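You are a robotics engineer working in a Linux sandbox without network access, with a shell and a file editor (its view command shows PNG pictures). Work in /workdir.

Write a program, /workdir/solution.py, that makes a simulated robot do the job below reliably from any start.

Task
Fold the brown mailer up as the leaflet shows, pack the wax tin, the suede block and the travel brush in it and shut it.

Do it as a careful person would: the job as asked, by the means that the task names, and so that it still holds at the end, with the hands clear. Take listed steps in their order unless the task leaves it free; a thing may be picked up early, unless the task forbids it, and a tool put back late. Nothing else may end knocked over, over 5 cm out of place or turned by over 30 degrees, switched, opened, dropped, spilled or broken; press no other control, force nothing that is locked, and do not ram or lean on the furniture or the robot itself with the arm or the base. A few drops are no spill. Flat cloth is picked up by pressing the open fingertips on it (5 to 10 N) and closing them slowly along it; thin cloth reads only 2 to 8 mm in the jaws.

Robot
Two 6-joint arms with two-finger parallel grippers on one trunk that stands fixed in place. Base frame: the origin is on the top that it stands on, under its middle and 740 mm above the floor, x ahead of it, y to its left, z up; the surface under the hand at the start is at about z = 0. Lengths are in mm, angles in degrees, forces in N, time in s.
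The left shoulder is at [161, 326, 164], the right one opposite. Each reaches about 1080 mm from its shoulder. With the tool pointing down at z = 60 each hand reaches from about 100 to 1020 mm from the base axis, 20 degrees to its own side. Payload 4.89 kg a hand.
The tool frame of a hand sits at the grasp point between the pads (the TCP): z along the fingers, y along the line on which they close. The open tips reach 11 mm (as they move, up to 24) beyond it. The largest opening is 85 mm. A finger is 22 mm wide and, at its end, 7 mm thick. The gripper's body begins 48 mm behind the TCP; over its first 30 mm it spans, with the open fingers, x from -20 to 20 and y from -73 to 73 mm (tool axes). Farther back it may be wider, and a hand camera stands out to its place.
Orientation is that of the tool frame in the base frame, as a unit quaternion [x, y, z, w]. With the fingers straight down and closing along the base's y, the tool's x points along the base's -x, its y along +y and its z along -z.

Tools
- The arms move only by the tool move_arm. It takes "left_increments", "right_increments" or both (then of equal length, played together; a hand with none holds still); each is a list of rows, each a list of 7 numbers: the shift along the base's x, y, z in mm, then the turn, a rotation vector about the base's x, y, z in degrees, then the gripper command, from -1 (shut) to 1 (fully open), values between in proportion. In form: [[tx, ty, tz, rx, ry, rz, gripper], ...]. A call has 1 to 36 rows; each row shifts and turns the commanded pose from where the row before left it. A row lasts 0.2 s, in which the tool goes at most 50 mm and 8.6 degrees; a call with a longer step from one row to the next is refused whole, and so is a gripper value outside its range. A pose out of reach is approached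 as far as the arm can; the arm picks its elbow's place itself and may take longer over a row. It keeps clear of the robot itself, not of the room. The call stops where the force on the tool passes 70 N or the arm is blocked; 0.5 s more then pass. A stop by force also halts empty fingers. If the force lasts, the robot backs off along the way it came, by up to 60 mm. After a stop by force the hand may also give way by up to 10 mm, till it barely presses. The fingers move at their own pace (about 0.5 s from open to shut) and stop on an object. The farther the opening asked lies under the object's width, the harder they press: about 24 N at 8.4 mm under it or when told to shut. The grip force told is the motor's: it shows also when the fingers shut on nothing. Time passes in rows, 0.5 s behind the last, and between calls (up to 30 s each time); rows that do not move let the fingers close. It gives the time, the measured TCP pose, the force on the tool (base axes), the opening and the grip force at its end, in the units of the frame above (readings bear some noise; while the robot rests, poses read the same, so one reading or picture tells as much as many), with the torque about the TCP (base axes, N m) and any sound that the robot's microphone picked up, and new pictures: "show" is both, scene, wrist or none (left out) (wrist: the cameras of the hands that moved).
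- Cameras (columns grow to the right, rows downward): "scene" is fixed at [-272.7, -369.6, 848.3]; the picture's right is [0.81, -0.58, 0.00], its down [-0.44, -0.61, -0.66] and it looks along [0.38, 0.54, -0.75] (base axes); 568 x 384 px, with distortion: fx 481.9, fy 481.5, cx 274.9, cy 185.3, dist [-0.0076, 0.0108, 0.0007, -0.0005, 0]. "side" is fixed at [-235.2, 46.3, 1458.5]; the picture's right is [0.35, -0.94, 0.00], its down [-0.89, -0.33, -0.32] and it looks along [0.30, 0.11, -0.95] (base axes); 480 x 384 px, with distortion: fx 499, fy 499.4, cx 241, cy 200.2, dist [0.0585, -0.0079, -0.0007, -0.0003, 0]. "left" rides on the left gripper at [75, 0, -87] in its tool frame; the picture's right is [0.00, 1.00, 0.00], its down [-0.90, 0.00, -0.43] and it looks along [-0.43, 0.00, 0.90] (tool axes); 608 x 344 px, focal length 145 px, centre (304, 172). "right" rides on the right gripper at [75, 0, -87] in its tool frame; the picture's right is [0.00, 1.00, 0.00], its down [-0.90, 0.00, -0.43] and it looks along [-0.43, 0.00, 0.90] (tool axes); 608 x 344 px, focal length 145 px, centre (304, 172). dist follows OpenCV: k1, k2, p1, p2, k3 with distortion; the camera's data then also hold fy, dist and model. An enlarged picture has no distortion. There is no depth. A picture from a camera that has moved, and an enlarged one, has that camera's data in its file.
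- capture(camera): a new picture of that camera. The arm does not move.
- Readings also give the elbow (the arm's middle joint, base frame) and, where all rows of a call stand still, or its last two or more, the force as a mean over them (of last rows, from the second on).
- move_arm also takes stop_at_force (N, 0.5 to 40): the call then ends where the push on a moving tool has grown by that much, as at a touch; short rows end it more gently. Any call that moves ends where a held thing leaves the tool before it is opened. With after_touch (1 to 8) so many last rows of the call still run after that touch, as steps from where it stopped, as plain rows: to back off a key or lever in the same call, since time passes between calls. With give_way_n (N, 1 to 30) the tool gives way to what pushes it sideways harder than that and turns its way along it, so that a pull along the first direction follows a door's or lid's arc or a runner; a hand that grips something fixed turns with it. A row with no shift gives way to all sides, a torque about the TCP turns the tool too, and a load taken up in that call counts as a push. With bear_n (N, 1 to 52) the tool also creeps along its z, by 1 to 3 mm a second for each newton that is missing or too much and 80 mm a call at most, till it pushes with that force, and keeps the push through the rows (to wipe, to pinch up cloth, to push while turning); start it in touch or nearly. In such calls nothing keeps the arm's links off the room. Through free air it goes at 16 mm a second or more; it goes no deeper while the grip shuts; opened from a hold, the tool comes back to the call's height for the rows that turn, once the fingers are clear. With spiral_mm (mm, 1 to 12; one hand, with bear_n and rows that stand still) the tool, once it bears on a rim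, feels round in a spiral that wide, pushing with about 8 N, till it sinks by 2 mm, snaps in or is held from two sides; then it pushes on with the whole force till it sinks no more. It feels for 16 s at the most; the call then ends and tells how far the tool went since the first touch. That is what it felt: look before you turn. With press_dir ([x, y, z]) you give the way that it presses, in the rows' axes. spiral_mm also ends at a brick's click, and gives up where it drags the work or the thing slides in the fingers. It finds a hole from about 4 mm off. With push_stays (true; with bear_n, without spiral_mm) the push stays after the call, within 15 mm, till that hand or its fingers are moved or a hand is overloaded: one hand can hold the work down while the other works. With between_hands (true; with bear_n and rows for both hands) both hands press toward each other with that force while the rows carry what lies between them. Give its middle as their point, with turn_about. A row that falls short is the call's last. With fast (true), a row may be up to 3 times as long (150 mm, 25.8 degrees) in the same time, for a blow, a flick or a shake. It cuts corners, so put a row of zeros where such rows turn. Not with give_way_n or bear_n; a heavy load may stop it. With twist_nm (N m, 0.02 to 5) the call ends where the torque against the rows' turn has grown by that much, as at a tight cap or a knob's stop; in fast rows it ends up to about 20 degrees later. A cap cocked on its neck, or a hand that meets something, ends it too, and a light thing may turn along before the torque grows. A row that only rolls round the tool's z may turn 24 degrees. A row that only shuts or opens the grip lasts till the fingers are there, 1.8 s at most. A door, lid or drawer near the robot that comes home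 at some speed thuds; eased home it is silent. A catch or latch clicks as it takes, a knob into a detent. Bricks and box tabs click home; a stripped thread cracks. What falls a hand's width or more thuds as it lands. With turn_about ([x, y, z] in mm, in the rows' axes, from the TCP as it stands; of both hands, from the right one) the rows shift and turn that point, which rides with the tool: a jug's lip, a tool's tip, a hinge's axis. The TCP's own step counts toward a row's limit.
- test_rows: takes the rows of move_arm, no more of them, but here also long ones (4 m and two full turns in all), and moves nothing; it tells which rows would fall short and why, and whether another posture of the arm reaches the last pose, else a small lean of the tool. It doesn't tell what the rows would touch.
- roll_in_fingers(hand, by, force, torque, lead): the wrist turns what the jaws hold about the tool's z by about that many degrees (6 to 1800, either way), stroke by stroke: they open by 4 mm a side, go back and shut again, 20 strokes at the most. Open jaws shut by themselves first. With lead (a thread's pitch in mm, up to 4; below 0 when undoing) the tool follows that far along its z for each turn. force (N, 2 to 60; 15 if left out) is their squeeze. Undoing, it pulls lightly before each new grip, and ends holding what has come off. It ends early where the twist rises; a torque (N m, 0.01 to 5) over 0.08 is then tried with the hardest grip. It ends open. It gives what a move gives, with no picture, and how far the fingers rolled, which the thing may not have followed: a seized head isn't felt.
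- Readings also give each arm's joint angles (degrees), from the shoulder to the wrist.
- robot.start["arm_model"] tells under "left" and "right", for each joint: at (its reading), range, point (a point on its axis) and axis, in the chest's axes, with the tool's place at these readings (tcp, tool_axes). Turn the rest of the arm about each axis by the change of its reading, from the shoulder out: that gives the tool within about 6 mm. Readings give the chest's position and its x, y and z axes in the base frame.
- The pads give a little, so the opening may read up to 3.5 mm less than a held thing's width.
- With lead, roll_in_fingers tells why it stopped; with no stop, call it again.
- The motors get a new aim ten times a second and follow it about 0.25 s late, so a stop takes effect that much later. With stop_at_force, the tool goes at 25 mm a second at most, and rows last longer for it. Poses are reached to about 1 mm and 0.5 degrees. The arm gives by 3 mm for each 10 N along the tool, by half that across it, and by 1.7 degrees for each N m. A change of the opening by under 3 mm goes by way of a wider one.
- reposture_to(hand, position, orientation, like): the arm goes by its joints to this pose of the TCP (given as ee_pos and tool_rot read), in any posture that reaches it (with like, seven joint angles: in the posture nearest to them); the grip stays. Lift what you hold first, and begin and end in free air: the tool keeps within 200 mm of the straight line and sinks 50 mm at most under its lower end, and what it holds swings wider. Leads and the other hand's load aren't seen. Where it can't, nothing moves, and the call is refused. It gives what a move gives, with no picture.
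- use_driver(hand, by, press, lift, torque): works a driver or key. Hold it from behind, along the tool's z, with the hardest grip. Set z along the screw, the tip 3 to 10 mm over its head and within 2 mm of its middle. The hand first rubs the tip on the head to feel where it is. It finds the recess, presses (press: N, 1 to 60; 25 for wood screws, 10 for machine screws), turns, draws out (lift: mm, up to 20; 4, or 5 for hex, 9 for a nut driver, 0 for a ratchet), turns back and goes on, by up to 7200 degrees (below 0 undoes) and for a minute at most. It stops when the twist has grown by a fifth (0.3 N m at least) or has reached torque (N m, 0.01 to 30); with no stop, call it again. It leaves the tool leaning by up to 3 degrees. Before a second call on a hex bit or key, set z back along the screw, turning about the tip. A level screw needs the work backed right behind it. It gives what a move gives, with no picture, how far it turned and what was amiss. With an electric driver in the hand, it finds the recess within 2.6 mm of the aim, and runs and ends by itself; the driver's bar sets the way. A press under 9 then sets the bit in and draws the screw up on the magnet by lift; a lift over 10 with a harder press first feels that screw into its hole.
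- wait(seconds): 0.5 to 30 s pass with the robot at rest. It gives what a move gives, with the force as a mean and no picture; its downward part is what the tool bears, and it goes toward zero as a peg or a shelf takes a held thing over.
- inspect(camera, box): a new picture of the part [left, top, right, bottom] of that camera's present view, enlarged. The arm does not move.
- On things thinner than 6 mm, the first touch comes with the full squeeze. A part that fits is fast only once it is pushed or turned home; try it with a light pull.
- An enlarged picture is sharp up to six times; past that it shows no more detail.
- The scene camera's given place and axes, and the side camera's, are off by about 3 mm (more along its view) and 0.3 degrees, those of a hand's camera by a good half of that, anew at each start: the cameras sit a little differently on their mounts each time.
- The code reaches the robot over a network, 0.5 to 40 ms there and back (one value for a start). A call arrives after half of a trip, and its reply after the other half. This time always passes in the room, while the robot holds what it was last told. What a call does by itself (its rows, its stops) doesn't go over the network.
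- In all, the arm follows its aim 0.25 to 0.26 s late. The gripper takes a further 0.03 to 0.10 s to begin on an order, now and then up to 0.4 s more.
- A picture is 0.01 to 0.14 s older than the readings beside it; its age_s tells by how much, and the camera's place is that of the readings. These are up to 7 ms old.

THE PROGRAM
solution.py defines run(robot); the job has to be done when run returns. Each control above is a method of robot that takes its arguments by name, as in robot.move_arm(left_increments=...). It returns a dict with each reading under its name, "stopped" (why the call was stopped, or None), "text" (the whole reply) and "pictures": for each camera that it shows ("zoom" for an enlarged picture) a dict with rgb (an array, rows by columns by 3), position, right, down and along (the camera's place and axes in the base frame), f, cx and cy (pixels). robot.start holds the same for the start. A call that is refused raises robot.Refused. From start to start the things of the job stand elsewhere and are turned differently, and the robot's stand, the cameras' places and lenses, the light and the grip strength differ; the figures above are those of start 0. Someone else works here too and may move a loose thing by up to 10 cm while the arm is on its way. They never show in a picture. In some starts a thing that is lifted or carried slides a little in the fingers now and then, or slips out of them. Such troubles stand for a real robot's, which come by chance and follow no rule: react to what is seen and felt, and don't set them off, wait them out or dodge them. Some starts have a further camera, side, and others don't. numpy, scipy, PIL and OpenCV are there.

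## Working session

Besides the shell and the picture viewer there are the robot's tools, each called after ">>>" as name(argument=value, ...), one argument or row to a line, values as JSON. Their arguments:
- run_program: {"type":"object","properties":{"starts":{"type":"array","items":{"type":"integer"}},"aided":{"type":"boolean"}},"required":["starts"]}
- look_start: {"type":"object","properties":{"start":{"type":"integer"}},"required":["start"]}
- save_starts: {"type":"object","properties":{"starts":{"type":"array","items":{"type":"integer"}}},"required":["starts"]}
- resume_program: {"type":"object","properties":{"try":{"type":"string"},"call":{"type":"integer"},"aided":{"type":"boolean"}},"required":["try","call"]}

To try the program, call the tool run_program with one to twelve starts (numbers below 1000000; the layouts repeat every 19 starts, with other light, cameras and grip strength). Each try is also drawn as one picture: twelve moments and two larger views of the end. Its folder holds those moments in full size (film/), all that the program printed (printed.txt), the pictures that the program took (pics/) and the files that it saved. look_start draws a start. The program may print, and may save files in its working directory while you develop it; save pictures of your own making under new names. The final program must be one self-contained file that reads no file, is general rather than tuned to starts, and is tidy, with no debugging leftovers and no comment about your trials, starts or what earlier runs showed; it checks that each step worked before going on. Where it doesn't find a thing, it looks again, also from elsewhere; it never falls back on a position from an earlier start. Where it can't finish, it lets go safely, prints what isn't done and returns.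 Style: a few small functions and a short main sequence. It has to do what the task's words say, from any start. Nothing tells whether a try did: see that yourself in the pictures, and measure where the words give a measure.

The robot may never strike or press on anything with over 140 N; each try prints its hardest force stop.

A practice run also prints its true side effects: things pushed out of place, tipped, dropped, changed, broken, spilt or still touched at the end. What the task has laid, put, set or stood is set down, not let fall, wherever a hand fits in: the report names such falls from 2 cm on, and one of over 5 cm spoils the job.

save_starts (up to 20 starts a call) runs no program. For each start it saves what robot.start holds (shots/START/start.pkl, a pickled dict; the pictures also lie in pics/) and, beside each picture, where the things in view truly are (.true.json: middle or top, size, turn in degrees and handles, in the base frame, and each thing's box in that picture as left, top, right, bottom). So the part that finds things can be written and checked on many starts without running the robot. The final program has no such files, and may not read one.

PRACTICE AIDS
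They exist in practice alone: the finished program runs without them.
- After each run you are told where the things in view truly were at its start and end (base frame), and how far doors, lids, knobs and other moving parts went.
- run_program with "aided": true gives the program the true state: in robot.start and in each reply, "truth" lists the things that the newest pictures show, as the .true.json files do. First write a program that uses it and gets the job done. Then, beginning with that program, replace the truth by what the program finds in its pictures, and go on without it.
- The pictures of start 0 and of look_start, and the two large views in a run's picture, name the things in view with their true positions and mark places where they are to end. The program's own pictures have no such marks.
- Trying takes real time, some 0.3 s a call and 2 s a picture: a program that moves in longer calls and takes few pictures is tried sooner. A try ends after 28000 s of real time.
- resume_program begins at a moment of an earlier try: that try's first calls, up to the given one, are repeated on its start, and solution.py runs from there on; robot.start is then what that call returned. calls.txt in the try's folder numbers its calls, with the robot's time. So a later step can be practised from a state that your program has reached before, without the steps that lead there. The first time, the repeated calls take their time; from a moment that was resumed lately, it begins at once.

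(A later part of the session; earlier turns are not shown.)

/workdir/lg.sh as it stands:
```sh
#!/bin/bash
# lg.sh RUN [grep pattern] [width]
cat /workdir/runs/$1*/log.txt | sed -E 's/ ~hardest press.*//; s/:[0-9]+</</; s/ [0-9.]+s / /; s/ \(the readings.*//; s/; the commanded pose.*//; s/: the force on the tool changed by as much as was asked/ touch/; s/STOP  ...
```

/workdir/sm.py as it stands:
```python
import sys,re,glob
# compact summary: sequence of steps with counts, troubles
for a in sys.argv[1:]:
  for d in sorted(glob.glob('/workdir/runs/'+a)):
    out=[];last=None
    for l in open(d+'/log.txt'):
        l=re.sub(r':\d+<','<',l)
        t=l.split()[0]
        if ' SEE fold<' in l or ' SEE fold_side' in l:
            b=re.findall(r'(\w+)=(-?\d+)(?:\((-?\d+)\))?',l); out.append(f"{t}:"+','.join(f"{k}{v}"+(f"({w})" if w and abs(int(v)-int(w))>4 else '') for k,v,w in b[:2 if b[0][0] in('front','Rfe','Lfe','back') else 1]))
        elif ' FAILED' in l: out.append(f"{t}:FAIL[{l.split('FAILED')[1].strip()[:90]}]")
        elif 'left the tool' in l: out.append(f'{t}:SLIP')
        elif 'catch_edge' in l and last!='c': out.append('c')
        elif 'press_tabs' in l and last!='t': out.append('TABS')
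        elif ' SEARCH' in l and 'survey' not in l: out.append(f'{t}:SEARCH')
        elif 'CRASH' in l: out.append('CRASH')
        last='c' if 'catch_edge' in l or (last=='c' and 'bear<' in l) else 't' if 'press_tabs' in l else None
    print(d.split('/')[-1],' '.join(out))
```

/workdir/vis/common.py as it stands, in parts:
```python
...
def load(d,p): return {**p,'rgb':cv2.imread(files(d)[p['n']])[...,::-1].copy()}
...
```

```bash
cd /workdir && for s in 496 1027 497 512 510; do echo == $s; ./lg.sh 062_start$s 'force on the tool passed|FAILED|left the tool|None|tilt|blocked' 200 | head -14; done; python3 sm.py '062*'
```

```text
== 496
471 LOOK set_down<transfer p270 travel brush [265.5  -3.6   7. ] sc[0.58, 0.49] err[14.5  2.4 -1. ] z25 tilt22
== 1027
179   c106 sweep_ear<fold_ear lF[-2 2 3] R[73 -17 29] e[-40.8 -4. -55.6] STOP row 12 (left hand): the force on the tool passed its limit at 70 N
179 FAILED sweep_ear<fold_ear stopped in row 12 (left hand): the force on the tool passed its limit at 70 N
== 497
184   c105 sweep_ear<fold_ear lF[0 1 2] R[109 -33 15] e[-3.9 -20.2 -69.8] STOP row 7 (left hand): the force on the tool passed its limit at 70 N
184 FAILED sweep_ear<fold_ear stopped in row 7 (left hand): the force on the tool passed its limit at 70 N
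== 512
19   c13 set_down<transfer R[255 232 24] e[-105.5 2.9 -2.6] STOP row 3 (right hand): the held thing left the tool
356   c211 roll_side<fold_side L[-73 22 30] e[9.9 -7.2 6. ] o13.1 STOP row 26 (right hand): the force on the tool passed its limit at 70 N
356 FAILED roll_side<fold_side stopped in row 26 (right hand): the force on the tool passed its limit at 70 N
== 510
104 FAILED turn_blank<fetch_blank the blank lies too near the robot for both hands
165   c79 catch_edge<lift_flap lF[1 0 5] R[-31 -127 0] e[-0.6 -0.5 3.2] STOP row 4 (right hand): the force on the tool passed its limit at 70 N
165 FAILED catch_edge<lift_flap stopped in row 4 (right hand): the force on the tool passed its limit at 70 N
581   c319 set_down<transfer L[-336 -13 23] e[-155. 5.5 1. ] STOP row 3 (left hand): the held thing left the tool
062_start1022 c c 238:back81,lid-38 261:front88,Lfe-11 298:Rfe90,Rbe90 331:Lfe90,Lbe90 351:front87,back83 c 389:front88,back83 c 428:front95(88),back80 605:back86,lid-10 628:back86,lid-9 646:back87,lid42 665:tuck62 694:front88,lid81(93) 717:front88,lid84
062_start1027 c 136:back78,lid-35 c 167:front89,Lfe-13 179:FAIL[sweep_ear<fold_ear stopped in row 12 (left hand): the force on the tool passed its limit a] 250:Rfe90,Rbe90 283:Lfe90,Lbe90 303:front89,back81 c 344:front89,back83 c c 391:front90,back82 517:back84,lid-6 539:back84,lid-4 557:back87,lid40 576:tuck64 605:front87,lid91 628:front88,lid78
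062_start496 c 134:back81,lid-34 c 166:front88,Lfe-12 202:Rfe90(96),Rbe90 236:Lfe90,Lbe90 256:front88,back81 c 327:front94,back90 c 368:front90,back90 499:back89,lid-17 521:back86,lid-11 538:back90,lid40 558:tuck63 587:front88,lid78(90) 610:front89,lid80
062_start497 c 142:back80,lid-37 c 174:front88,Lfe-13 184:FAIL[sweep_ear<fold_ear stopped in row 7 (left hand): the force on the tool passed its limit at] 232:Rfe90,Rbe90 266:Lfe90,Lbe90 286:front89,back83 c 325:front89,back84 c c 373:front90,back83 501:back86,lid-10 524:back85,lid-7 542:back89,lid40 562:tuck66 591:front88,lid96(90) 614:front89,lid81
062_start498 c 158:back82,lid-37 c 189:front86,Lfe-11 227:Rfe90(95),Rbe90 259:Lfe90,Lbe90 280:front88,back83 c 312:SLIP 351:front92(82),back91 c 392:front86,back89 506:back88,lid-12 528:back87,lid-12 546:back91,lid38 565:tuck64 594:front83,lid96(90) 617:front85,lid90
062_start505 c c 190:back78,lid-35 214:front90,Lfe-13 250:Rfe90(96),Rbe90 283:Lfe90(95),Lbe90 303:front87,back82 c 374:front89,back87 c 412:front91,back89 440:SLIP 450:SEARCH 583:back86,lid-11 606:back88,lid-14 624:back89,lid40 643:tuck64 672:front87,lid81(88) 695:front88,lid79
062_start507 c 172:back80,lid-35 c 204:front89,Lfe-13 240:Rfe90,Rbe90 272:Lfe90,Lbe90 293:front88,back81 c 333:front89,back81 c 372:front89,back83 479:back84,lid-8 502:back84,lid-4 520:back88,lid41 539:tuck62 568:front88,lid82(93) 591:front89,lid85
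062_start508 c c 195:back81,lid-38 218:front87,Lfe-9 255:Rfe90(95),Rbe90 288:Lfe90,Lbe90 308:front87,back82 c 347:front90,back82 c 385:front89,back82 541:back84,lid-6 563:back83,lid-4 581:back86,lid42 601:tuck60 630:front88,lid84(92) 653:front89,lid90
062_start510 104:FAIL[turn_blank<fetch_blank the blank lies too near the robot for both hands] c 165:FAIL[catch_edge<lift_flap stopped in row 4 (right hand): the force on the tool passed its limit] c c 356:back79,lid-30(-36) 380:front86,Lfe-10 417:Rfe90(95),Rbe90 450:Lfe90,Lbe90 471:front87,back84 c 511:front91,back81 c c 560:front95(88),back81 581:SLIP 597:SEARCH 751:back87,lid-11 774:back87,lid-10 792:back86,lid39 811:tuck62 840:front88,lid80(90) 863:front89,lid81
062_start511 c 124:back83,lid-40 c 155:front89,Lfe-13 192:Lbe-12(-22) 226:Lfe90,Lbe90 246:front88,back86 c 284:front91,back84 c 323:front89,back85 334:SLIP 349:SLIP 416:SEARCH 468:back86,lid-11 490:back86,lid-10 508:back88,lid38 528:tuck65 557:front87,lid80(94) 580:front89,lid85
062_start512 19:SLIP 31:SEARCH c c 153:back81,lid-37 c c 193:front88,Lfe-12 230:Rfe90,Rbe90 263:Lfe90,Lbe90 283:front87,back83 c 322:front91,back81 c 356:FAIL[roll_side<fold_side stopped in row 26 (right hand): the force on the tool passed its limit] 386:front85,back83 538:back86,lid-12 560:back86,lid-12 578:back86,lid40 598:tuck63 627:front86,lid90 650:front87,lid90
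062_start513 c 156:back80,lid-37 c c 195:front88,Lfe-13 232:Rfe90(95),Rbe90 264:Lfe90,Lbe90 285:front88,back83 c 326:front89,back81 c 365:front96(88),back83 461:back85,lid-11 484:back85,lid-11 503:back89,lid38 523:tuck62 552:front89,lid94 574:front88,lid85
```

```bash
cd /workdir && cat src/c_fold.py
```

```text
# ---- Folding the tray ----

HINGE_X, HINGE_Y, WALL, LID, RIM_X = 83.3, 48.7, 61.7, 94.9, 83.5
FINGER = 11.0
TIP_CORNERS = [(x, y, 0) for x in (-FINGER, FINGER) for y in (-7, 7)]

# A flap that is lifted off the table: its crease's name, a point on that crease, the way to its edge and how far that is.
Flap = namedtuple("Flap", "crease hinge out length")
TUCK_FLAP = Flap("tuck", vec(30, HINGE_Y + WALL + LID), vec(0, 1), 56.2)
FRONT_FLAP = Flap("front", vec(-30, -HINGE_Y), vec(0, -1), 61.3)
UPRIGHT = {"back": 82, "front": 89}


def outward(hand):
    return 90 - 90 * hand


def lookout(hand):
    """From here that hand's camera sees the whole mailer."""
    return Way(vec(160 * hand, 80, 215), down(-90), 0)


def look_out(arms):
    for hand in sorted(HANDS, key=lambda h: arms.at(h).tip[2]):
        arms.go(hand, *route(arms, hand, lookout(hand), 215))


def lowest(turn):
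    """How far a corner of the shut fingertips lies under their middle."""
    return -min(turn.apply(TIP_CORNERS)[:, 2])


def bearing_on(point, turn):
    """The waypoint at which the shut fingertips touch that point with their lowest corner or edge."""
    corners = turn.apply(TIP_CORNERS)
    return Way(point - corners[corners[:, 2] < 0.3 - lowest(turn)].mean(axis=0), turn, 0)


def press(arms, hand, xy, turn, newtons=32.0):
    """Pins the card under the shut fingertips."""
    level = CARD + lowest(turn)
    arms.go(hand, Way(vec(*xy, level + 9), turn, 0))
    arms.trust_reading(hand)
    arms.go(hand, Way(vec(*xy, level + 4), turn), Way(vec(*xy, level - 1), pace=2.5), Way(vec(*xy, level - newtons / 3), pace=5))
    bear(arms, hand, newtons)


def bear(arms, hand, newtons):
    """Brings a pressing hand to that force."""
    for _ in range(3):
        missing = newtons - arms.force(hand)[2]
        if abs(missing) < 5:
            return
        arms.go(hand, above(arms.at(hand), -missing / 3, pace=4))


def swing(flap, radius, angles, back, up, pace):
    """Fingertip waypoints round a crease that lies on the table."""
    return [Way(vec(*(flap.hinge + flap.out * (radius * unit(a)[0] + back)), up + radius * unit(a)[1]), pace=pace) for a in angles]


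def beside(flap, height, turn=None, pace=45):
    return Way(vec(*(flap.hinge + flap.out * (flap.length + FINGER + 5)), height), turn, 0, pace)


def catch_edge(arms, hand, flap, turn, deeper):
    """Pushes the fingers' side against a flat flap's edge, and swings it up."""
    level, hold, out = lowest(turn), arms.force(-hand)[2], vec(*flap.out, 0)
    # Friction digs the tips in when they slide away from the shoulder, and lifts them the other way.
    away, across = vec(*arms.stretch_way(hand), 0), vec(out[1], -out[0], 0)
    low = level - 1.2 - 2 * out @ away - deeper
    start = beside(flap, low).tip + across * np.sign(across @ away) * np.clip(4 - 12 * out @ away, 0, 10)
    arms.go(hand, Way(vec(*start[:2], level + 4), turn, pace=25))
    arms.trust_reading(hand)
    arms.go(hand, Way(start, turn, pace=2))
    arms.go(hand, Way(beside(flap, low).tip - (9 + deeper) * out, pace=3))
    edge = (arms.felt(hand).tip[:2] - flap.hinge) @ flap.out - flap.length
    bear(arms, -hand, hold)
    arms.go(hand, *swing(flap, flap.length - 4, (0, 3, 7, 12), edge, low + 0.6, 4), *pause(0.4),
            *swing(flap, flap.length - 3.5, range(18, 61, 7), edge, level - 0.8, 8))


def lift_flap(arms, eyes, hand, flap, turn):
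    """While the other hand pins the card, creases a flap until its edge stays off the table."""
    depths = [0, 0.6, 0, 1.2, 1.8]
    arms.go(hand, beside(flap, 0.75 * flap.length, turn))
    while eyes.follow({flap.crease: max(24, eyes.shape[flap.crease])})[flap.crease] < 12:
        if not depths:
            raise Failed(f"the {flap.crease} flap would not lift")
        catch_edge(arms, hand, flap, turn, depths.pop(0))
        arms.go(hand, beside(flap, 0.75 * flap.length, turn))
    arms.trust_reading(hand)


def get_under(flap):
    """Waypoints that take the fingertips under a creased flap and begin to raise it."""
    return [beside(flap, 3, pace=25), *swing(flap, flap.length, range(18, 44, 5), FINGER - 2.5, 3 - flap.length * unit(18)[1], 8)]


def pinch(flap, angle, **rest):
    """The grip on a flap that stands at that angle."""
    tip = vec(*(flap.hinge + flap.out * 28 * unit(angle)[0]), CARD / 2 + 28 * unit(angle)[1])
    return Way(tip, spin(z=bearing(flap.out) - 90) * down(0, 0, 90 - angle), **rest)


def on_flap(flap, out, z, turn=None, pace=45):
    return Way(vec(*(flap.hinge + out * flap.out), z), turn, pace=pace)


def plan_grab(arms, flap, obstacles):
    """The right hand's turn for lifting a flap, and a pose for the left one that pins the card behind it."""
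    turns = [down(bearing(flap.out), -lean * flap.out[1]) for lean in (0, 6, 12)]
    turn = roomiest(turns, lambda turn: min(room(1, arms.to_base(way), obstacles) for way in (beside(flap, 3, turn), on_flap(flap, 6, 25, turn))), 10)
    ways = (standing_by(arms, 1), beside(flap, 60, turn), on_flap(flap, 6, 25, turn), pinch(flap, 58))
    right = [part for way in ways for part in arm_shape(1, arms.to_base(way))[:3]]
    leans = sorted(((x, y) for x in range(-24, 25, 12) for y in range(-24, 25, 12)), key=np.linalg.norm)
    pins = (bearing_on(on_flap(flap, -behind, CARD).tip + (aside, 0, 0), down(camera, *lean))
            for aside in (-10, 25, -35, 55) for lean in leans for behind in (66, 78) for camera in range(0, 360, 45))
    obstacles = np.vstack([obstacles, *right])
    return turn, roomiest(pins, lambda way: min(room(-1, arms.to_base(above(way, z)), obstacles) for z in (0, 50)), 16)


def check_pinch(arms):
    if not 1 < arms.read(1, "opening") < 4:
        raise Failed("the flap is not in the jaws")


def close_on(arms, grip):
    arms.trust_reading(1)
    arms.go(1, grip._replace(pace=15), Way(None, opening=0), *pause(0.4))
    check_pinch(arms)


def grab_flap(arms, eyes, flap):
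    """The left hand pins the blank while the right one bends a flap up and pinches it."""
    planned, (turn, pin), grip = eyes.pose(), plan_grab(arms, flap, eyes.obstacles()), pinch(flap, 58, opening=34)
    if min(room(hand, arms.to_base(way), eyes.obstacles()) for hand, way in ((-1, pin), (1, along(grip, -42)))) < -8:
        raise Failed("the hands have no room at the blank")
    stand_by(arms, 1)
    arms.go(-1, *route(arms, -1, above(pin, 45), 70))
    arms.go(1, *route(arms, 1, beside(flap, 60, turn), 90))
    eyes.follow()
    if eyes.off(planned) > 15 or not eyes.recognised:
        raise Failed("the blank has been moved")
    press(arms, -1, pin.tip[:2], pin.turn)
    lift_flap(arms, eyes, 1, flap, turn)
    arms.go(1, *get_under(flap), on_flap(flap, 6, 25, pace=10), *pause(0.4), on_flap(flap, 57, 35, pace=25), on_flap(flap, 65, 70), along(grip, -42))
    close_on(arms, grip)
    eyes.shape[flap.crease] = 58
    arms.go(-1, above(pin, 40))
    stand_by(arms, -1)


def chain(wall, lid, hand_angle, slack):
    """The pinch on the tuck flap that gives the back wall and the lid's crease these angles."""
    y, z = vec(HINGE_Y, 0) + WALL * unit(wall) + (LID + slack) * unit(wall + lid)
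    return above(pinch(TUCK_FLAP._replace(hinge=vec(TUCK_FLAP.hinge[0], y)), hand_angle, pace=22), z)


def chain_angles(shape):
    return shape["back"], shape["lid"], np.clip(shape["back"] + shape["lid"] + shape["tuck"], 58, 110), 0


def grab_raised_tuck(arms, eyes):
    """Pinches the tuck flap where a creased back wall holds it up."""
    stand_by(arms, -1)
    arms.go(1, *route(arms, 1, along(chain(*chain_angles(eyes.shape)), -55, opening=70), 260))
    eyes.follow({k: eyes.shape[k] for k in ("back", "lid", "tuck")})
    close_on(arms, along(chain(*chain_angles(eyes.shape)), tip_reach(70) - tip_reach(0), opening=70))


def lead(arms, start, leg, seconds, slipped=0):
    """Leads the pinched tuck flap through these angles and holds it. A straight chain is then drawn taut, in case the pinch has slipped."""
    arms.go(1, *(along(chain(*angles), -slipped) for a, b in zip([start, *leg], leg) for angles in np.linspace(a, b, 5)[1:]), *pause(seconds))
    while leg[-1][1] == 0 and slipped < 6 and -arms.force(1)[1:] @ unit(leg[-1][0]) < 2:
        slipped += 2
        arms.go(1, along(chain(*leg[-1]), -slipped))
    return slipped


def release_tuck(arms, start, last, slipped):
    lead(arms, start, [last], 0.4, slipped)
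    arms.go(1, Way(None, opening=40), along(arms.at(1), -45, opening=40))


def bend_lid_back(arms, eyes):
    """Reaches under the lid and pushes the back wall over, so that the left hand stops the lid and bends it back."""
    wall, behind = Flap("back", vec(30, HINGE_Y), vec(0, 1), WALL), lambda y, z, lean, pace=45: Way(vec(30, y, z), down(0, 0, lean), 0, pace)
    arms.go(1, behind(255, 200, 10), behind(255, 20, 15), behind(228, 16, 30, 15), behind(200, 16, 42, 15), behind(103, 17, 44, 15),
            *swing(wall, 45, range(35, 141, 15), 9, 0, 12), *pause(4))
    arms.go(1, *swing(wall, 45, (100, 70, 40), 12, 0, 25), behind(190, 35, 40, 25), behind(225, 45, 20), behind(225, 215, 10), Way(vec(120, 0, 215)))
    let_go(arms)
    eyes.look_over({"back": 68, "lid": -8, "tuck": 20})


def lead_over(arms, eyes):
    """Leads the pinched tuck flap so that the back wall is creased well past square and the lid stays leaning back, and tells whether that went.
    Pushed together near the table, a chain whose back wall has been up once buckles upward; one with its lid creased forward jams."""
    up, low = [(25, 0, 65, 4), (60, 0, 85, 5), (107, 0, 120, 5.5)], [(60, 0, 80, 3), (12, 0, 51, 2)]
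    pushed, over = [(30, -30, 51, 0), (37, -42, 51, 0), (45, -54, 51, 0)], [(110, -70, 75, 0), (153, -80, 90, 0)]
    turn, last, slipped = down(-90, -17, -15), chain_angles(eyes.shape), 0
    arms.go(-1, *route(arms, -1, Way(vec(0, -24, 50), turn, 0), 200))
    eyes.follow()
    press(arms, -1, (0, -24), turn, 38)
    for leg, seconds in ((up, 3), (low, 0.4), (pushed, 0.6)):
        check_pinch(arms)
        slipped, last = lead(arms, last, leg, seconds, slipped), leg[-1]
    if arms.force(1)[1] > 8:
        release_tuck(arms, last, (40, -10, 75, 0), slipped)
        return False
    check_pinch(arms)
    lead(arms, last, over, 7, slipped)
    release_tuck(arms, over[-1], (90, -40, 90, 0), slipped)
    return True


def fold_back_wall(arms, eyes):
    for _ in range(3):
        fetch_blank(arms, eyes)
        if lead_over(arms, eyes):
            arms.go(1, Way(vec(120, 0, 190), opening=0))
            arms.go(-1, Way(vec(0, -24, 20)))
            return
        bend_lid_back(arms, eyes)
    raise GivenUp("the lid keeps bending the wrong way")


def fold_front_wall(arms, eyes):
    flap, pushed = (FRONT_FLAP._replace(hinge=vec(x, -HINGE_Y)) for x in (54, 66))
    arms.go(-1, Way(vec(-30, 20, min(85, arms.at(-1).tip[2]))))
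    press(arms, -1, (-30, 28), down(-90, -18, -3), 38)
    arms.go(1, Way(vec(120, 0, 190), None, 0), Way(vec(60, -110, 90), down(-90)))
    lift_flap(arms, eyes, 1, flap, down(-90))
    arms.go(1, *get_under(flap), *swing(pushed, 45, range(45, 136, 15), FINGER, CARD, 12))
    arms.trust_reading(1)
    arms.go(1, *swing(pushed, 45, (143, 151), FINGER, CARD, 12), *pause(7), *swing(pushed, 45, (120, 90, 70), 16, 5, 25), Way(vec(66, -95, 90)))
    arms.go(-1, Way(vec(-45, 15, 85)))


def pin_floor(arms, hand):
    """Pins the floor on that hand's side, from above the walls."""
    turn = down(outward(hand), 14 * hand)
    arms.go(hand, Way(vec(60 * hand, 0, 85), turn, 0))
    press(arms, hand, (42 * hand, 0), turn, 25)


def hold_floor(arms, hand):
    if arms.force(hand)[2] < 15 or np.linalg.norm(arms.at(hand).tip[:2] - (42 * hand, 0)) > 12:
        rise(arms, 85, *HANDS)
        pin_floor(arms, hand)


def sweep_ear(arms, hand, end):
    """Sweeps a front (-1) or back (1) ear nearly flat onto its wall, so that it springs back to square."""
    def way(out, into, z, lean_out, lean_y, swivel=0, pace=14):
        turn = down(-90 + hand * swivel, hand * lean_out, lean_y)
        return Way(vec(hand * (HINGE_X + out), end * (HINGE_Y - into), z), turn, 0, pace)

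    if end > 0:
        start = [way(66, 10, 85, 6, 0, 90, 45), way(66, -34, 14, 14, 8, 90, 30), way(33, -33, 12, 32, 10, 90, 25)]
        sweep = [way(30, 14, 12, 26, 10, 90), way(16, 29, 33, 16, 0, 45)]
    else:
        start = [way(66, -10, 85, 0, -6, 0, 45), way(64, -41, 12, 0, -6, 0, 30), way(32, -40, 10, 0, -10, 0, 25)]
        sweep = [way(29, 11, 10, 9, -11, 20), way(15, 29, 33, 12, 4)]
    sweep += [way(-8, 32, 33, 10, 2 - 8 * end), way(-19, 26, 27, 5, -16 * end)]
    hold_floor(arms, -hand)
    arms.go(hand, *start)
    arms.trust_reading(hand)
    arms.go(hand, *sweep, way(-26, 21, 12, 4, -16 * end, 0, 8), way(-27, 16, 12, 4, -16 * end, 0, 4), *pause(2.4),
            *sweep[:1:-1], way(16, 30, 33, 12, 4), way(30, 36, 85, 8, 0, 0, 45))


def fold_ear(arms, eyes, hand, end):
    """An ear that jams is not creased but pushes the tray along; then it is swept again."""
    wall, leaning = ("front", 78) if end < 0 else ("back", 69)
    for _ in range(3):
        before = eyes.pose()
        sweep_ear(arms, hand, end)
        eyes.shape[f"{HANDS[hand]} {wall} ear"] = 90
        eyes.follow({wall: leaning})
        if eyes.off(before) < 13:
            return
        recentre(arms, eyes)


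def fold_ears(arms, eyes, hand):
    """Folds in the ears on that hand's side, and then pins the floor there, from where its camera sees them."""
    for end, wall in ((-1, "front"), (1, "back")):
        if eyes.shape[f"{HANDS[hand]} {wall} ear"] < 70:
            fold_ear(arms, eyes, hand, end)
    hold_floor(arms, hand)


def right_walls(arms, eyes):
    """Nudges both long walls upright again, or their ears would stand too high for the side walls."""
    front = lambda y, z, pace=45: Way(vec(58, y, z), down(-90), 0, pace)
    back = lambda y, z, pace=45: Way(vec(30, y, z), down(0, 8, 8), 0, pace)
    hold_floor(arms, -1)
    arms.go(1, front(-20, 85), front(-106, 85), front(-106, 34), front(-84, 42, 15), front(-58, 42, 10), *pause(1), front(-80, 42), front(-80, 90))
    arms.go(1, Way(vec(110, -30, 140)), Way(vec(120, 100, 200), down(0, 8, 8)), back(215, 200), back(215, 105), back(165, 112, 20),
            back(105, 145, 15), *pause(2.4), back(190, 125, 25), back(195, 215), Way(vec(130, 120, 215)), lookout(1))


def side_angles(hand):
    return {f"{HANDS[hand]} {part}": angle for part, angle in (("wall", 90), ("rim", 85), ("inner", 94))}


def lift_side(arms, eyes, hand):
    """Creases the inner wall up off the table, while the other hand pins the outer one."""
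    turn, over = down(outward(hand), 0, 12), down(outward(-hand), -14 * hand, -4)
    rise(arms, 85, *HANDS)
    arms.move({hand: [Way(vec(230 * hand, 22, 85), turn, 0)], -hand: [*pause(0.6), Way(vec(122 * hand, -8, 85), over, 0)]})
    press(arms, -hand, (122 * hand, -8), over)
    lift_flap(arms, eyes, hand, Flap(f"{HANDS[hand]} inner", vec(150 * hand, 22), vec(hand, 0), 63.3), turn)


def push_till_click(arms, hand, way, depths):
    """Presses down on a side wall step by step, giving way outward where the wall pushes the hand that way."""
    for depth in depths:
        way = way._replace(tip=way.tip + (hand * np.clip(0.25 * hand * arms.force(hand)[0] - 0.5, 0, 2), 0, 0))
        arms.go(hand, above(way, -depth, pace=3))
        if arms.clicked or arms.force(hand)[2] > 54:
            return


def draw_ear_down(arms, hand, end):
    """Pinches a front (-1) or back (1) ear and draws it down, which holds its wall upright."""
    grip = Way(vec(hand * HINGE_X, 25 * end, 22), down(-90), 30, 20)
    arms.go(hand, above(grip, 63, pace=45))
    arms.trust_reading(hand)
    arms.go(hand, grip, Way(None, opening=0), *pause(0.4), Way(grip.tip - (0, 4 * end, 12), pace=3))


def release_ear(arms, hand):
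    arms.go(hand, Way(None, opening=30), *pause(0.6), level_with(arms.at(hand), 90)._replace(opening=30, pace=25))


def push_home(arms, hand, way, bare_ears):
    """Presses a rolled side wall down. If it rides on the ears of leaning walls, the other hand rights these by their other ears."""
    depths = (-6, 0, 5, 8, 10.5, 13, 15.5, 18)
    push_till_click(arms, hand, way, depths)
    if not arms.clicked:
        arms.go(hand, above(way, 7, opening=12, pace=5))
    if bare_ears and not arms.clicked:
        rise(arms, 85, -hand)
        draw_ear_down(arms, -hand, -1)
        release_ear(arms, -hand)
        draw_ear_down(arms, -hand, 1)
        push_till_click(arms, hand, way, depths)
        arms.go(hand, above(way, -2, pace=5))
        release_ear(arms, -hand)
        pin_floor(arms, -hand)


def roll_side(arms, hand, bare_ears):
    """Raises a side wall, rolls its inner wall over and down, and presses it with the palm until the tabs click."""
    def fork(x, z, lean, opening, y, tilt=12, pace=15):
        middle = vec(x, z) + opening / 2 * unit(-lean)
        return Way(vec(hand * middle[0], y, middle[1]), down(-90, hand * lean, tilt), opening, pace)

    path = ((212, 8, 12, 0, 28), (175, 38, 18, 0, 20), (135, 66, 26, 0, 10), (100, 84, 34, 50, 0, 14), (72, 84, 40, 50, 0, 14),
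            (50, 76, 40, 50, 0, 14), (46, 63, 25, 46, 0), (53, 38, 10, 35, 10, 0), (60, 30, 2, 30, 22, -22), (81, 24, 0, 4.5, 29, -39))
    arms.go(hand, fork(232, 85, 12, 0, 28, pace=45))
    hold_floor(arms, -hand)
    arms.go(hand, fork(232, 45, 12, 0, 28, pace=45), fork(228, 6, 12, 0, 28, pace=25))
    arms.go(hand, *(fork(*p) for p in path))
    push_home(arms, hand, fork(81, 11, 0, 4.5, 29, -39), bare_ears)
    arms.go(hand, fork(81, 16, 0, 4.5, 29, -39), fork(74, 19, 0, 20, 29, -39), *pause(0.8), fork(74, 27, 0, 20, 29, -36),
            fork(74, 85, 0, 20, 0, 0, 45), Way(vec(130 * hand, 0, 130)))


def press_tabs(arms, hand):
    """Presses on the inner wall's top edge with the shut fingertips."""
    rise(arms, 85, -hand)
    arms.go(-hand, Way(vec(-150 * hand, 0, 130), None, 0))
    for y in (0, -20, 20):
        touch = Way(vec(hand * (RIM_X - 3), y, WALL + 2), down(-90, -10 * hand), 0)
        arms.go(hand, above(touch, 25), above(touch, 6, pace=10))
        push_till_click(arms, hand, touch, np.arange(3, 22, 3))
        arms.go(hand, above(touch, 25, pace=10))
        if arms.clicked:
            return
    raise Failed("a side wall's tabs did not click home")


def fold_side(arms, eyes, hand):
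    wall, other = (f"{HANDS[h]} wall" for h in (hand, -hand))
    if eyes.shape[wall] < 15:
        eyes.shape.update(dict.fromkeys(side_angles(hand), 0))
        lift_side(arms, eyes, hand)
    elif eyes.shape[other] < 15:
        right_walls(arms, eyes)
        eyes.follow(UPRIGHT)
    before, arms.clicked = eyes.pose(), False
    roll_side(arms, hand, eyes.shape[other] < 15)
    if not arms.clicked and eyes.follow(side_angles(hand))[wall] > 80 and eyes.recognised and eyes.off(before) < 13:
        press_tabs(arms, hand)
```

```bash
cd /workdir && ./lg.sh 062_start1027 '^1[67][0-9] |^18[0-9] ' 200 | head -24; echo; ./lg.sh 062_start497 '^1[78][0-9] ' 200 | head -24; echo;  ./lg.sh 062_start513 '^(19[3-9]|20[0-9]|21[0-5]) ' 200 | head -24; cat src/b_room.py
```

```text
164   c95 fold_front_wall<fold lF[-1 3 34] R[65 -20 25] rF[2 -2 4]
166   c96 fold_front_wall<fold lF[-2 3 34] R[68 -93 91]
167   c97 fold_front_wall<fold L[-47 14 83]
167 SEE fold<fold_tray p98 [242 -19 -87] 349/354 err[-0.9 -0.6  0. ] front=89(88) Lfe=-13(-12) Rfe=-12(-12)
168   c100 hold_floor<sweep_ear L[-45 17 84] R[70 -91 90]
171   c101 pin_floor<hold_floor L[-61 0 83]
172   c102 press<pin_floor L[-44 1 12]
173   c103 press<pin_floor L[-41 0 4] e[1.2 -0.2 7.8] lF[-3 -3 19]
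174   c104 bear<press L[-41 0 4] e[1.3 -0.2 9.7] lF[-3 -4 26]
176   c105 sweep_ear<fold_ear lF[0 -4 25] R[116 -88 10]
179   c106 sweep_ear<fold_ear lF[-2 2 3] R[73 -17 29] e[-40.8 -4. -55.6] STOP row 12 (left hand): the force on the tool passed its limit at 70 N
179 FAILED sweep_ear<fold_ear stopped in row 12 (left hand): the force on the tool passed its limit at 70 N
180   c107 let_go<fold R[77 -8 73]
181   c108 let_go<fold R[79 -7 133] e[1.5 0.1 3. ]
182   c109 let_go<fold L[-54 1 48]
183   c110 let_go<fold L[-55 0 131]
189   c111 overview<look_over L[-172 91 215] R[144 68 210] e[-1.7 -2.2 -4.7]
189 SEE look_over<fold p112 [247 15 -79] 369/401 err[-0.1 -1.1  0.3] Rfe=-15(61)

171   c95 fold_front_wall<fold lF[-2 1 34] R[66 -20 24] rF[1 -2 5]
173   c96 fold_front_wall<fold lF[-2 2 34] R[66 -94 89]
174   c97 fold_front_wall<fold L[-47 14 85]
174 SEE fold<fold_tray p98 [240 -15 -87] 349/354 err[-1.2 -0.3 -0.2] front=88(88) Lfe=-13(-12) Rfe=-12(-12)
175   c100 hold_floor<sweep_ear L[-44 17 85] R[69 -92 88]
178   c101 pin_floor<hold_floor L[-60 0 85]
179   c102 press<pin_floor L[-42 -2 14]
181   c103 press<pin_floor L[-42 1 4] e[0.5 1.1 7.9] lF[-2 -8 25]
183   c104 sweep_ear<fold_ear lF[-1 -7 26] R[115 -88 10]
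184   c105 sweep_ear<fold_ear lF[0 1 2] R[109 -33 15] e[-3.9 -20.2 -69.8] STOP row 7 (left hand): the force on the tool passed its limit at 70 N
184 FAILED sweep_ear<fold_ear stopped in row 7 (left hand): the force on the tool passed its limit at 70 N
186   c106 let_go<fold R[117 -38 59]
186   c107 let_go<fold R[117 -38 130]
188   c108 let_go<fold L[-53 3 48]
188   c109 let_go<fold L[-52 1 130]

194   c113 fold_front_wall<fold lF[0 2 36] R[65 -95 91]
195   c114 fold_front_wall<fold L[-44 16 84]
195 SEE fold<fold_tray p115 [242 -16 -86] 347/353 err[-0.3 -1.2 -0.1] front=88(87) Lfe=-13(-12) Rfe=-12(-12)
196   c117 hold_floor<sweep_ear L[-42 19 84] R[67 -93 90]
199   c118 pin_floor<hold_floor L[-61 0 84]
200   c119 press<pin_floor L[-41 0 13]
202   c120 press<pin_floor L[-43 1 4] e[-0.9 0.9 8.1] lF[-2 -4 23]
204   c121 sweep_ear<fold_ear lF[-3 -5 26] R[116 -89 10]
211   c122 sweep_ear<fold_ear lF[-3 -1 24] R[112 -13 84]
211 SEE fold_ear<fold_ears p123 [246 -17 -85] 190/193 err[ 0.1  0.2 -0.1] front=71(72)


# ---- Room for the arms ----

def balls(*rods):
    """Rows of x, y, z and radius that fill these rods, each given by its ends and radius."""
    return np.vstack([np.linspace([*a, r], [*b, r], 2 + int(np.linalg.norm(np.subtract(a, b)) / 30)) for a, b, r in rods])


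def gap(these, those):
    return (np.linalg.norm(these[:, None, :3] - those[None, :, :3], axis=2) - these[:, 3:] - those[:, 3]).min()


MAST = balls(((0, 0, 0), (0, 0, 30), 48), ((-60, 0, 75), (35, 0, 75), 25), ((10, 0, 80), (-110, 0, 850), 20))


def arm_shape(hand, way):
    """Balls for the arm's base and upper arm, its forearm and its hand, and the degrees that its joints have left."""
    mirror = vec(1, hand, 1, 1)
    tip, (camera, jaws, fingers) = way.tip * mirror[:3], way.turn.apply(np.eye(3)) * mirror[:3]
    wrist, shoulder = tip - 266 * fingers, vec(*pan_axis(1), 163)
    ahead, side = vec(*unit(stretch(1, wrist)), 0), vec(*unit(stretch(1, wrist) + 90), 0)
    outer = np.cross(fingers, side) / np.linalg.norm(np.cross(fingers, side))
    knee = wrist - 100 * outer - 127 * side
    span = vec((knee - shoulder) @ ahead, knee[2] - 163)
    length = np.clip(np.linalg.norm(span), 40, 816)
    lift = unit(bearing(span) + np.degrees(np.arccos((425 ** 2 + length ** 2 - 392 ** 2) / (850 * length))))
    elbow = shoulder + 425 * (lift[0] * ahead + [0, 0, lift[1]])
    near = balls((shoulder - [0, 0, 143], shoulder, 62), (shoulder + 58 * side, shoulder + 158 * side, 60), (shoulder + 138 * side, elbow + 138 * side, 50))
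    middle = balls((elbow + 20 * side, elbow + 150 * side, 57), (elbow + 7 * side, knee, 38))
    far = balls((knee - 20 * side, knee + 110 * side, 41), (wrist - 110 * outer, wrist - 10 * outer, 41), (wrist - 22 * fingers, tip - 114 * fingers, 41),
                (tip - 134 * fingers + 40 * camera, tip - 123 * fingers + 81 * camera, 24), (tip - 90 * fingers - 55 * jaws, tip - 90 * fingers + 55 * jaws, 20))
    twist = abs(bearing([-camera @ outer, camera @ np.cross(fingers, outer)]))
    return near * mirror, middle * mirror, far * mirror, min(175 - twist, (length - 118) / 2, (810 - length) / 2)


def room(hand, way, obstacles):
    """About how many millimetres the arm has to spare at a waypoint in the base frame."""
    near, middle, far, joints = arm_shape(hand, way)
    whole = np.vstack([near, middle, far])
    return min(2 * joints, gap(near, far) - 45, gap(whole, MAST), gap(whole, obstacles),
               (far[:, 2] - far[:, 3]).min() + 10, ROOM_WALL - 10 - (far[:, 0] + far[:, 3]).max())


def roomiest(options, room_of, enough):
    """The first option that has room enough, else the one with the most."""
    tried = []
    for option in options:
        tried.append((room_of(option), option))
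        if tried[-1][0] >= enough:
            break
    return max(tried, key=lambda pair: pair[0])[1]


def eased(hand, way):
    """The waypoint in the base frame, its wrist leaning outward a little if the arm would otherwise meet its own shoulder."""
    def spare(way):
        near, _, far, _ = arm_shape(hand, way)
        if (far[:, 0] + far[:, 3]).max() > ROOM_WALL:
            raise Failed("the arm would meet the wall")
        return gap(near, far) - 45

    axis = unit(bearing((way.tip - way.turn.apply([0, 0, 266]))[:2] - pan_axis(hand)) + 90)
    return roomiest((way._replace(turn=spin(*lean * axis) * way.turn) for lean in range(13)), spare, 2)


def polar_path(hand, here, goal, height, wider):
    """Waypoints in the base frame, at one height, round the arm's own base and the way that the wrist can turn."""
    def polar(way):
        fingers, reach = way.turn.apply([0, 0, 1]), way.tip[:2] - pan_axis(hand)
        lean = vec(fingers[1], -fingers[0], 0) * np.degrees(np.arccos(min(1, -fingers[2]))) / (np.hypot(*fingers[:2]) + 1e-9)
        twist = bearing((spin(*-lean) * way.turn).apply([1, 0, 0])) - stretch(hand, way.tip - 266 * fingers)
        return vec(np.linalg.norm(reach), (hand * bearing(reach) + 120) % 360 - 120, twist % 360, *lean)

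    start, end, ways = polar(here), polar(goal), []
    steps = int(np.abs((end - start) / [45, 2600 / max(start[0], end[0]), 7.5, 7.5, 7.5, 7.5]).max()) + 1
    for part in np.linspace(0, 1, steps + 1)[1:]:
        radius, angle, twist, *lean = start + part * (end - start)
        tip = vec(*pan_axis(hand) + (radius + wider * np.sin(np.pi * part)) * unit(hand * angle), height)
        ways.append(Way(tip, spin(*lean) * down(twist + stretch(hand, tip + spin(*lean).apply([0, 0, 266]))), goal.opening))
    return ways


# Balls round the fingertips, for the fingers and what they may hold.
LOAD = np.array([(0, 0, 30, 40), *((*30 * unit(a), 0, 10) for a in range(0, 360, 60))])


def route(arms, hand, goal, height, things=(), skim=None):
    """Waypoints to the goal at that height, or higher or wider where the other arm, the leaflet or those things are in the way.
    Told a lower height to skim at, they keep as near to it as there is room, and end over the goal."""
    def room_on(ways):
        return min(min(gap(LOAD + (*way.tip, 0), obstacles), room(hand, way, obstacles)) for way in ways)

    here, obstacles = arms.at(hand), np.vstack([*arm_shape(-hand, arms.to_base(arms.at(-hand)))[:3], *arms.standing, *things])
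    path = roomiest((polar_path(hand, arms.to_base(here), arms.to_base(goal), height + higher, wider)
                     for higher in (0, 50, 110, 180) for wider in (0, 50, -50, 100, -100, -150)), room_on, 10)
    if skim:
        lows = [roomiest((level_with(way, z) for z in np.arange(skim, way.tip[2], 8)), lambda low: room_on([low]), min(10, room_on([way]) - 2)).tip[2] for way in path]
        path = [level_with(way, z)._replace(pace=35) for way, z in zip(path, maximum_filter1d(lows, 3))]
    return [level_with(here, max(path[0].tip[2], here.tip[2])), *map(arms.from_base, path), *[goal] * (not skim)]


def standing_by(arms, hand):
    return arms.from_base(Way(vec(340, -hand * 250, 280), down(180), 0))


def stand_by(arms, hand):
    goal = standing_by(arms, hand)
    if np.linalg.norm(goal.tip - arms.at(hand).tip) > 20:
        arms.go(hand, *route(arms, hand, goal, 280))
```

```bash
cd /workdir && ls runs/062_start511/film; cat vis/common.py | head -60; python3 - <<'E'
import json,glob
for f in sorted(glob.glob('/workdir/runs/062_start511/pics/2[2-4]*.json')):
    d=json.load(open(f)); print(f[-14:], [round(x) for x in d.get('position',[])], {k:v for k,v in d.items() if k in('time','age_s')})
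E
```

```text
00_0s.png
01_29s.png
02_61s.png
03_88s.png
04_122s.png
05_152s.png
06_196s.png
07_246s.png
08_310s.png
09_375s.png
10_473s.png
11_580s.png
import os; os.environ["OPENBLAS_NUM_THREADS"]="1"
import pickle,glob,sys,cv2,json,time,numpy as np
np.set_printoptions(precision=1,suppress=True,linewidth=200)
for f in sorted(glob.glob('/workdir/src/[a-x]_*.py')): exec(compile(open(f).read(),f,'exec'),globals())
LAY=json.load(open('/workdir/loc/layouts.json'))
def kp(run,k): return pickle.load(open(glob.glob(f'/workdir/runs/{run}/k{k:02d}_*.pk')[0],'rb'))
def proj(p,X):
    d=(np.asarray(X,float)-p['position'])@np.array([p['right'],p['down'],p['along']]).T
    return d[...,:2]/d[...,2:]*p['f']+[p['cx'],p['cy']]
def say(*a,**k): pass
log=look=say
NM={'front wall':'front','back wall':'back','lid':'lid','tuck flap':'tuck'}
for s in('left','right'): NM.update({f'{s} front ear':f'{s} front ear',f'{s} back ear':f'{s} back ear',f'{s} lid wing':f'{s} wing',f'{s} outer wall':f'{s} wall',f'{s} wall top':f'{s} rim',f'{s} inner wall':f'{s} inner'})
def true_shape(T,last):
    s=dict(last); P={NM[n[13:]]:t for n,t in T.items() if 'now' in t}
    for n,t in P.items(): s[n]=t['now']
    ys=[];cs=[]
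    for n,t in P.items():
        if n in('front','back','lid','tuck') or n.endswith(('wall','rim','inner')): ys.append((bearing(t['axis'])-bearing(PANELS[n][2])-s['yaw']+180)%360-180+s['yaw'])
    if ys: s['yaw']=np.mean(ys)
    for n,t in P.items():
        if PANELS[n][0]=='floor': cs.append(np.array(t['pivot'][:2])-spin(z=s['yaw']).apply([*PANELS[n][1],0])[:2])
    if 'brown mailer' in T: cs.append(T['brown mailer']['centre'][:2])
    if cs: s['x'],s['y']=np.mean(cs,0)
    return s
def draw(p,shape,col=(255,255,0)):
    im=p['rgb'].copy(); m=silhouette(p,folded(shape,CORNERS)); im[cv2.morphologyEx(m,cv2.MORPH_GRADIENT,np.ones((2,2),np.uint8))>0]=col; return im
def tile(ims,n=3,f='/workdir/v.png'):
    ims=list(ims)
    while len(ims)%n: ims.append(ims[0]*0)
    cv2.imwrite(f,np.vstack([np.hstack(ims[i:i+n]) for i in range(0,len(ims),n)])[...,::-1])
def pics_of(d): return [tinted({**d['pics'][c],'hand':h}) for h,c in HANDS.items() if c in d['pics']]
CAMD={(h,i):(2 if i<3 else .2) for h in HANDS for i in range(6)}
def true_mount(run,ks=range(0,15)):
    s=flat(240,-10,-90); data=[]
    for i,f in enumerate(sorted(glob.glob(f'/workdir/runs/{run}/k*.pk'))):
        d=pickle.load(open(f,'rb')); s=true_shape(d['truth'],s)
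        if i in ks and d['tag']!='item': data.append((s,pics_of(d)))
    m=dict.fromkeys(CAMD,0.)
    for near in(4,2,1.5,1):
        E=[];J=[]
        for s,ps in data:
            pts=np.vstack(folded(s,EDGES)); sh=[{**s,**m},*({**s,**m,k:m[k]+.1} for k in m)]
            for p in ps: e,j=edge_errors(p,sh,[pts]*13,10); E.append(e); J.append(j*10)
        e=np.concatenate(E); J=np.vstack(J); w=J.T/(1+(e/near)**2)**2/16; sp=vec(*CAMD.values())
        st=np.linalg.solve(w@J+np.diag(sp**-2),w@e-vec(*m.values())/sp**2); m={k:m[k]+x for k,x in zip(m,st)}
    return m
def recs(run):
    out=[]; d=glob.glob(f'/workdir/runs/{run}')[0]
    with open(d+'/rec.pk','rb') as f:
        try:
            while 1: r=pickle.load(f); r['dir']=d; out.append(r)
        except EOFError: pass
    return out
def rpics(r): return [tinted({**p,'rgb':cv2.imread(f"{r['dir']}/pics/{p['n']:03d}_{p['cam']}.png")[...,::-1].copy()}) for p in r['pics']]
def rtruth(r):
    T={}
    for p in r['pics']: T.update(p.get('truth',{}))
    return T
def rec(run,n,kind=None): return next(r for r in recs(run) if r['pics'][0]['n']==n and kind in(None,r['kind']))
220_right.json [420, -316, 164] {'age_s': 0.079}
222_right.json [418, -316, 142] {'age_s': 0.079}
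226_right.json [415, -317, 166] {'age_s': 0.069}
228_right.json [460, -276, 166] {'age_s': 0.072}
230_right.json [459, -278, 143] {'age_s': 0.063}
238_right.json [162, -42, 189] {'age_s': 0.087}
/239_left.json [265, 250, 391] {'age_s': 0.076}
/244_left.json [91, 132, 148] {'age_s': 0.09}
/246_left.json [80, 124, 126] {'age_s': 0.081}
```

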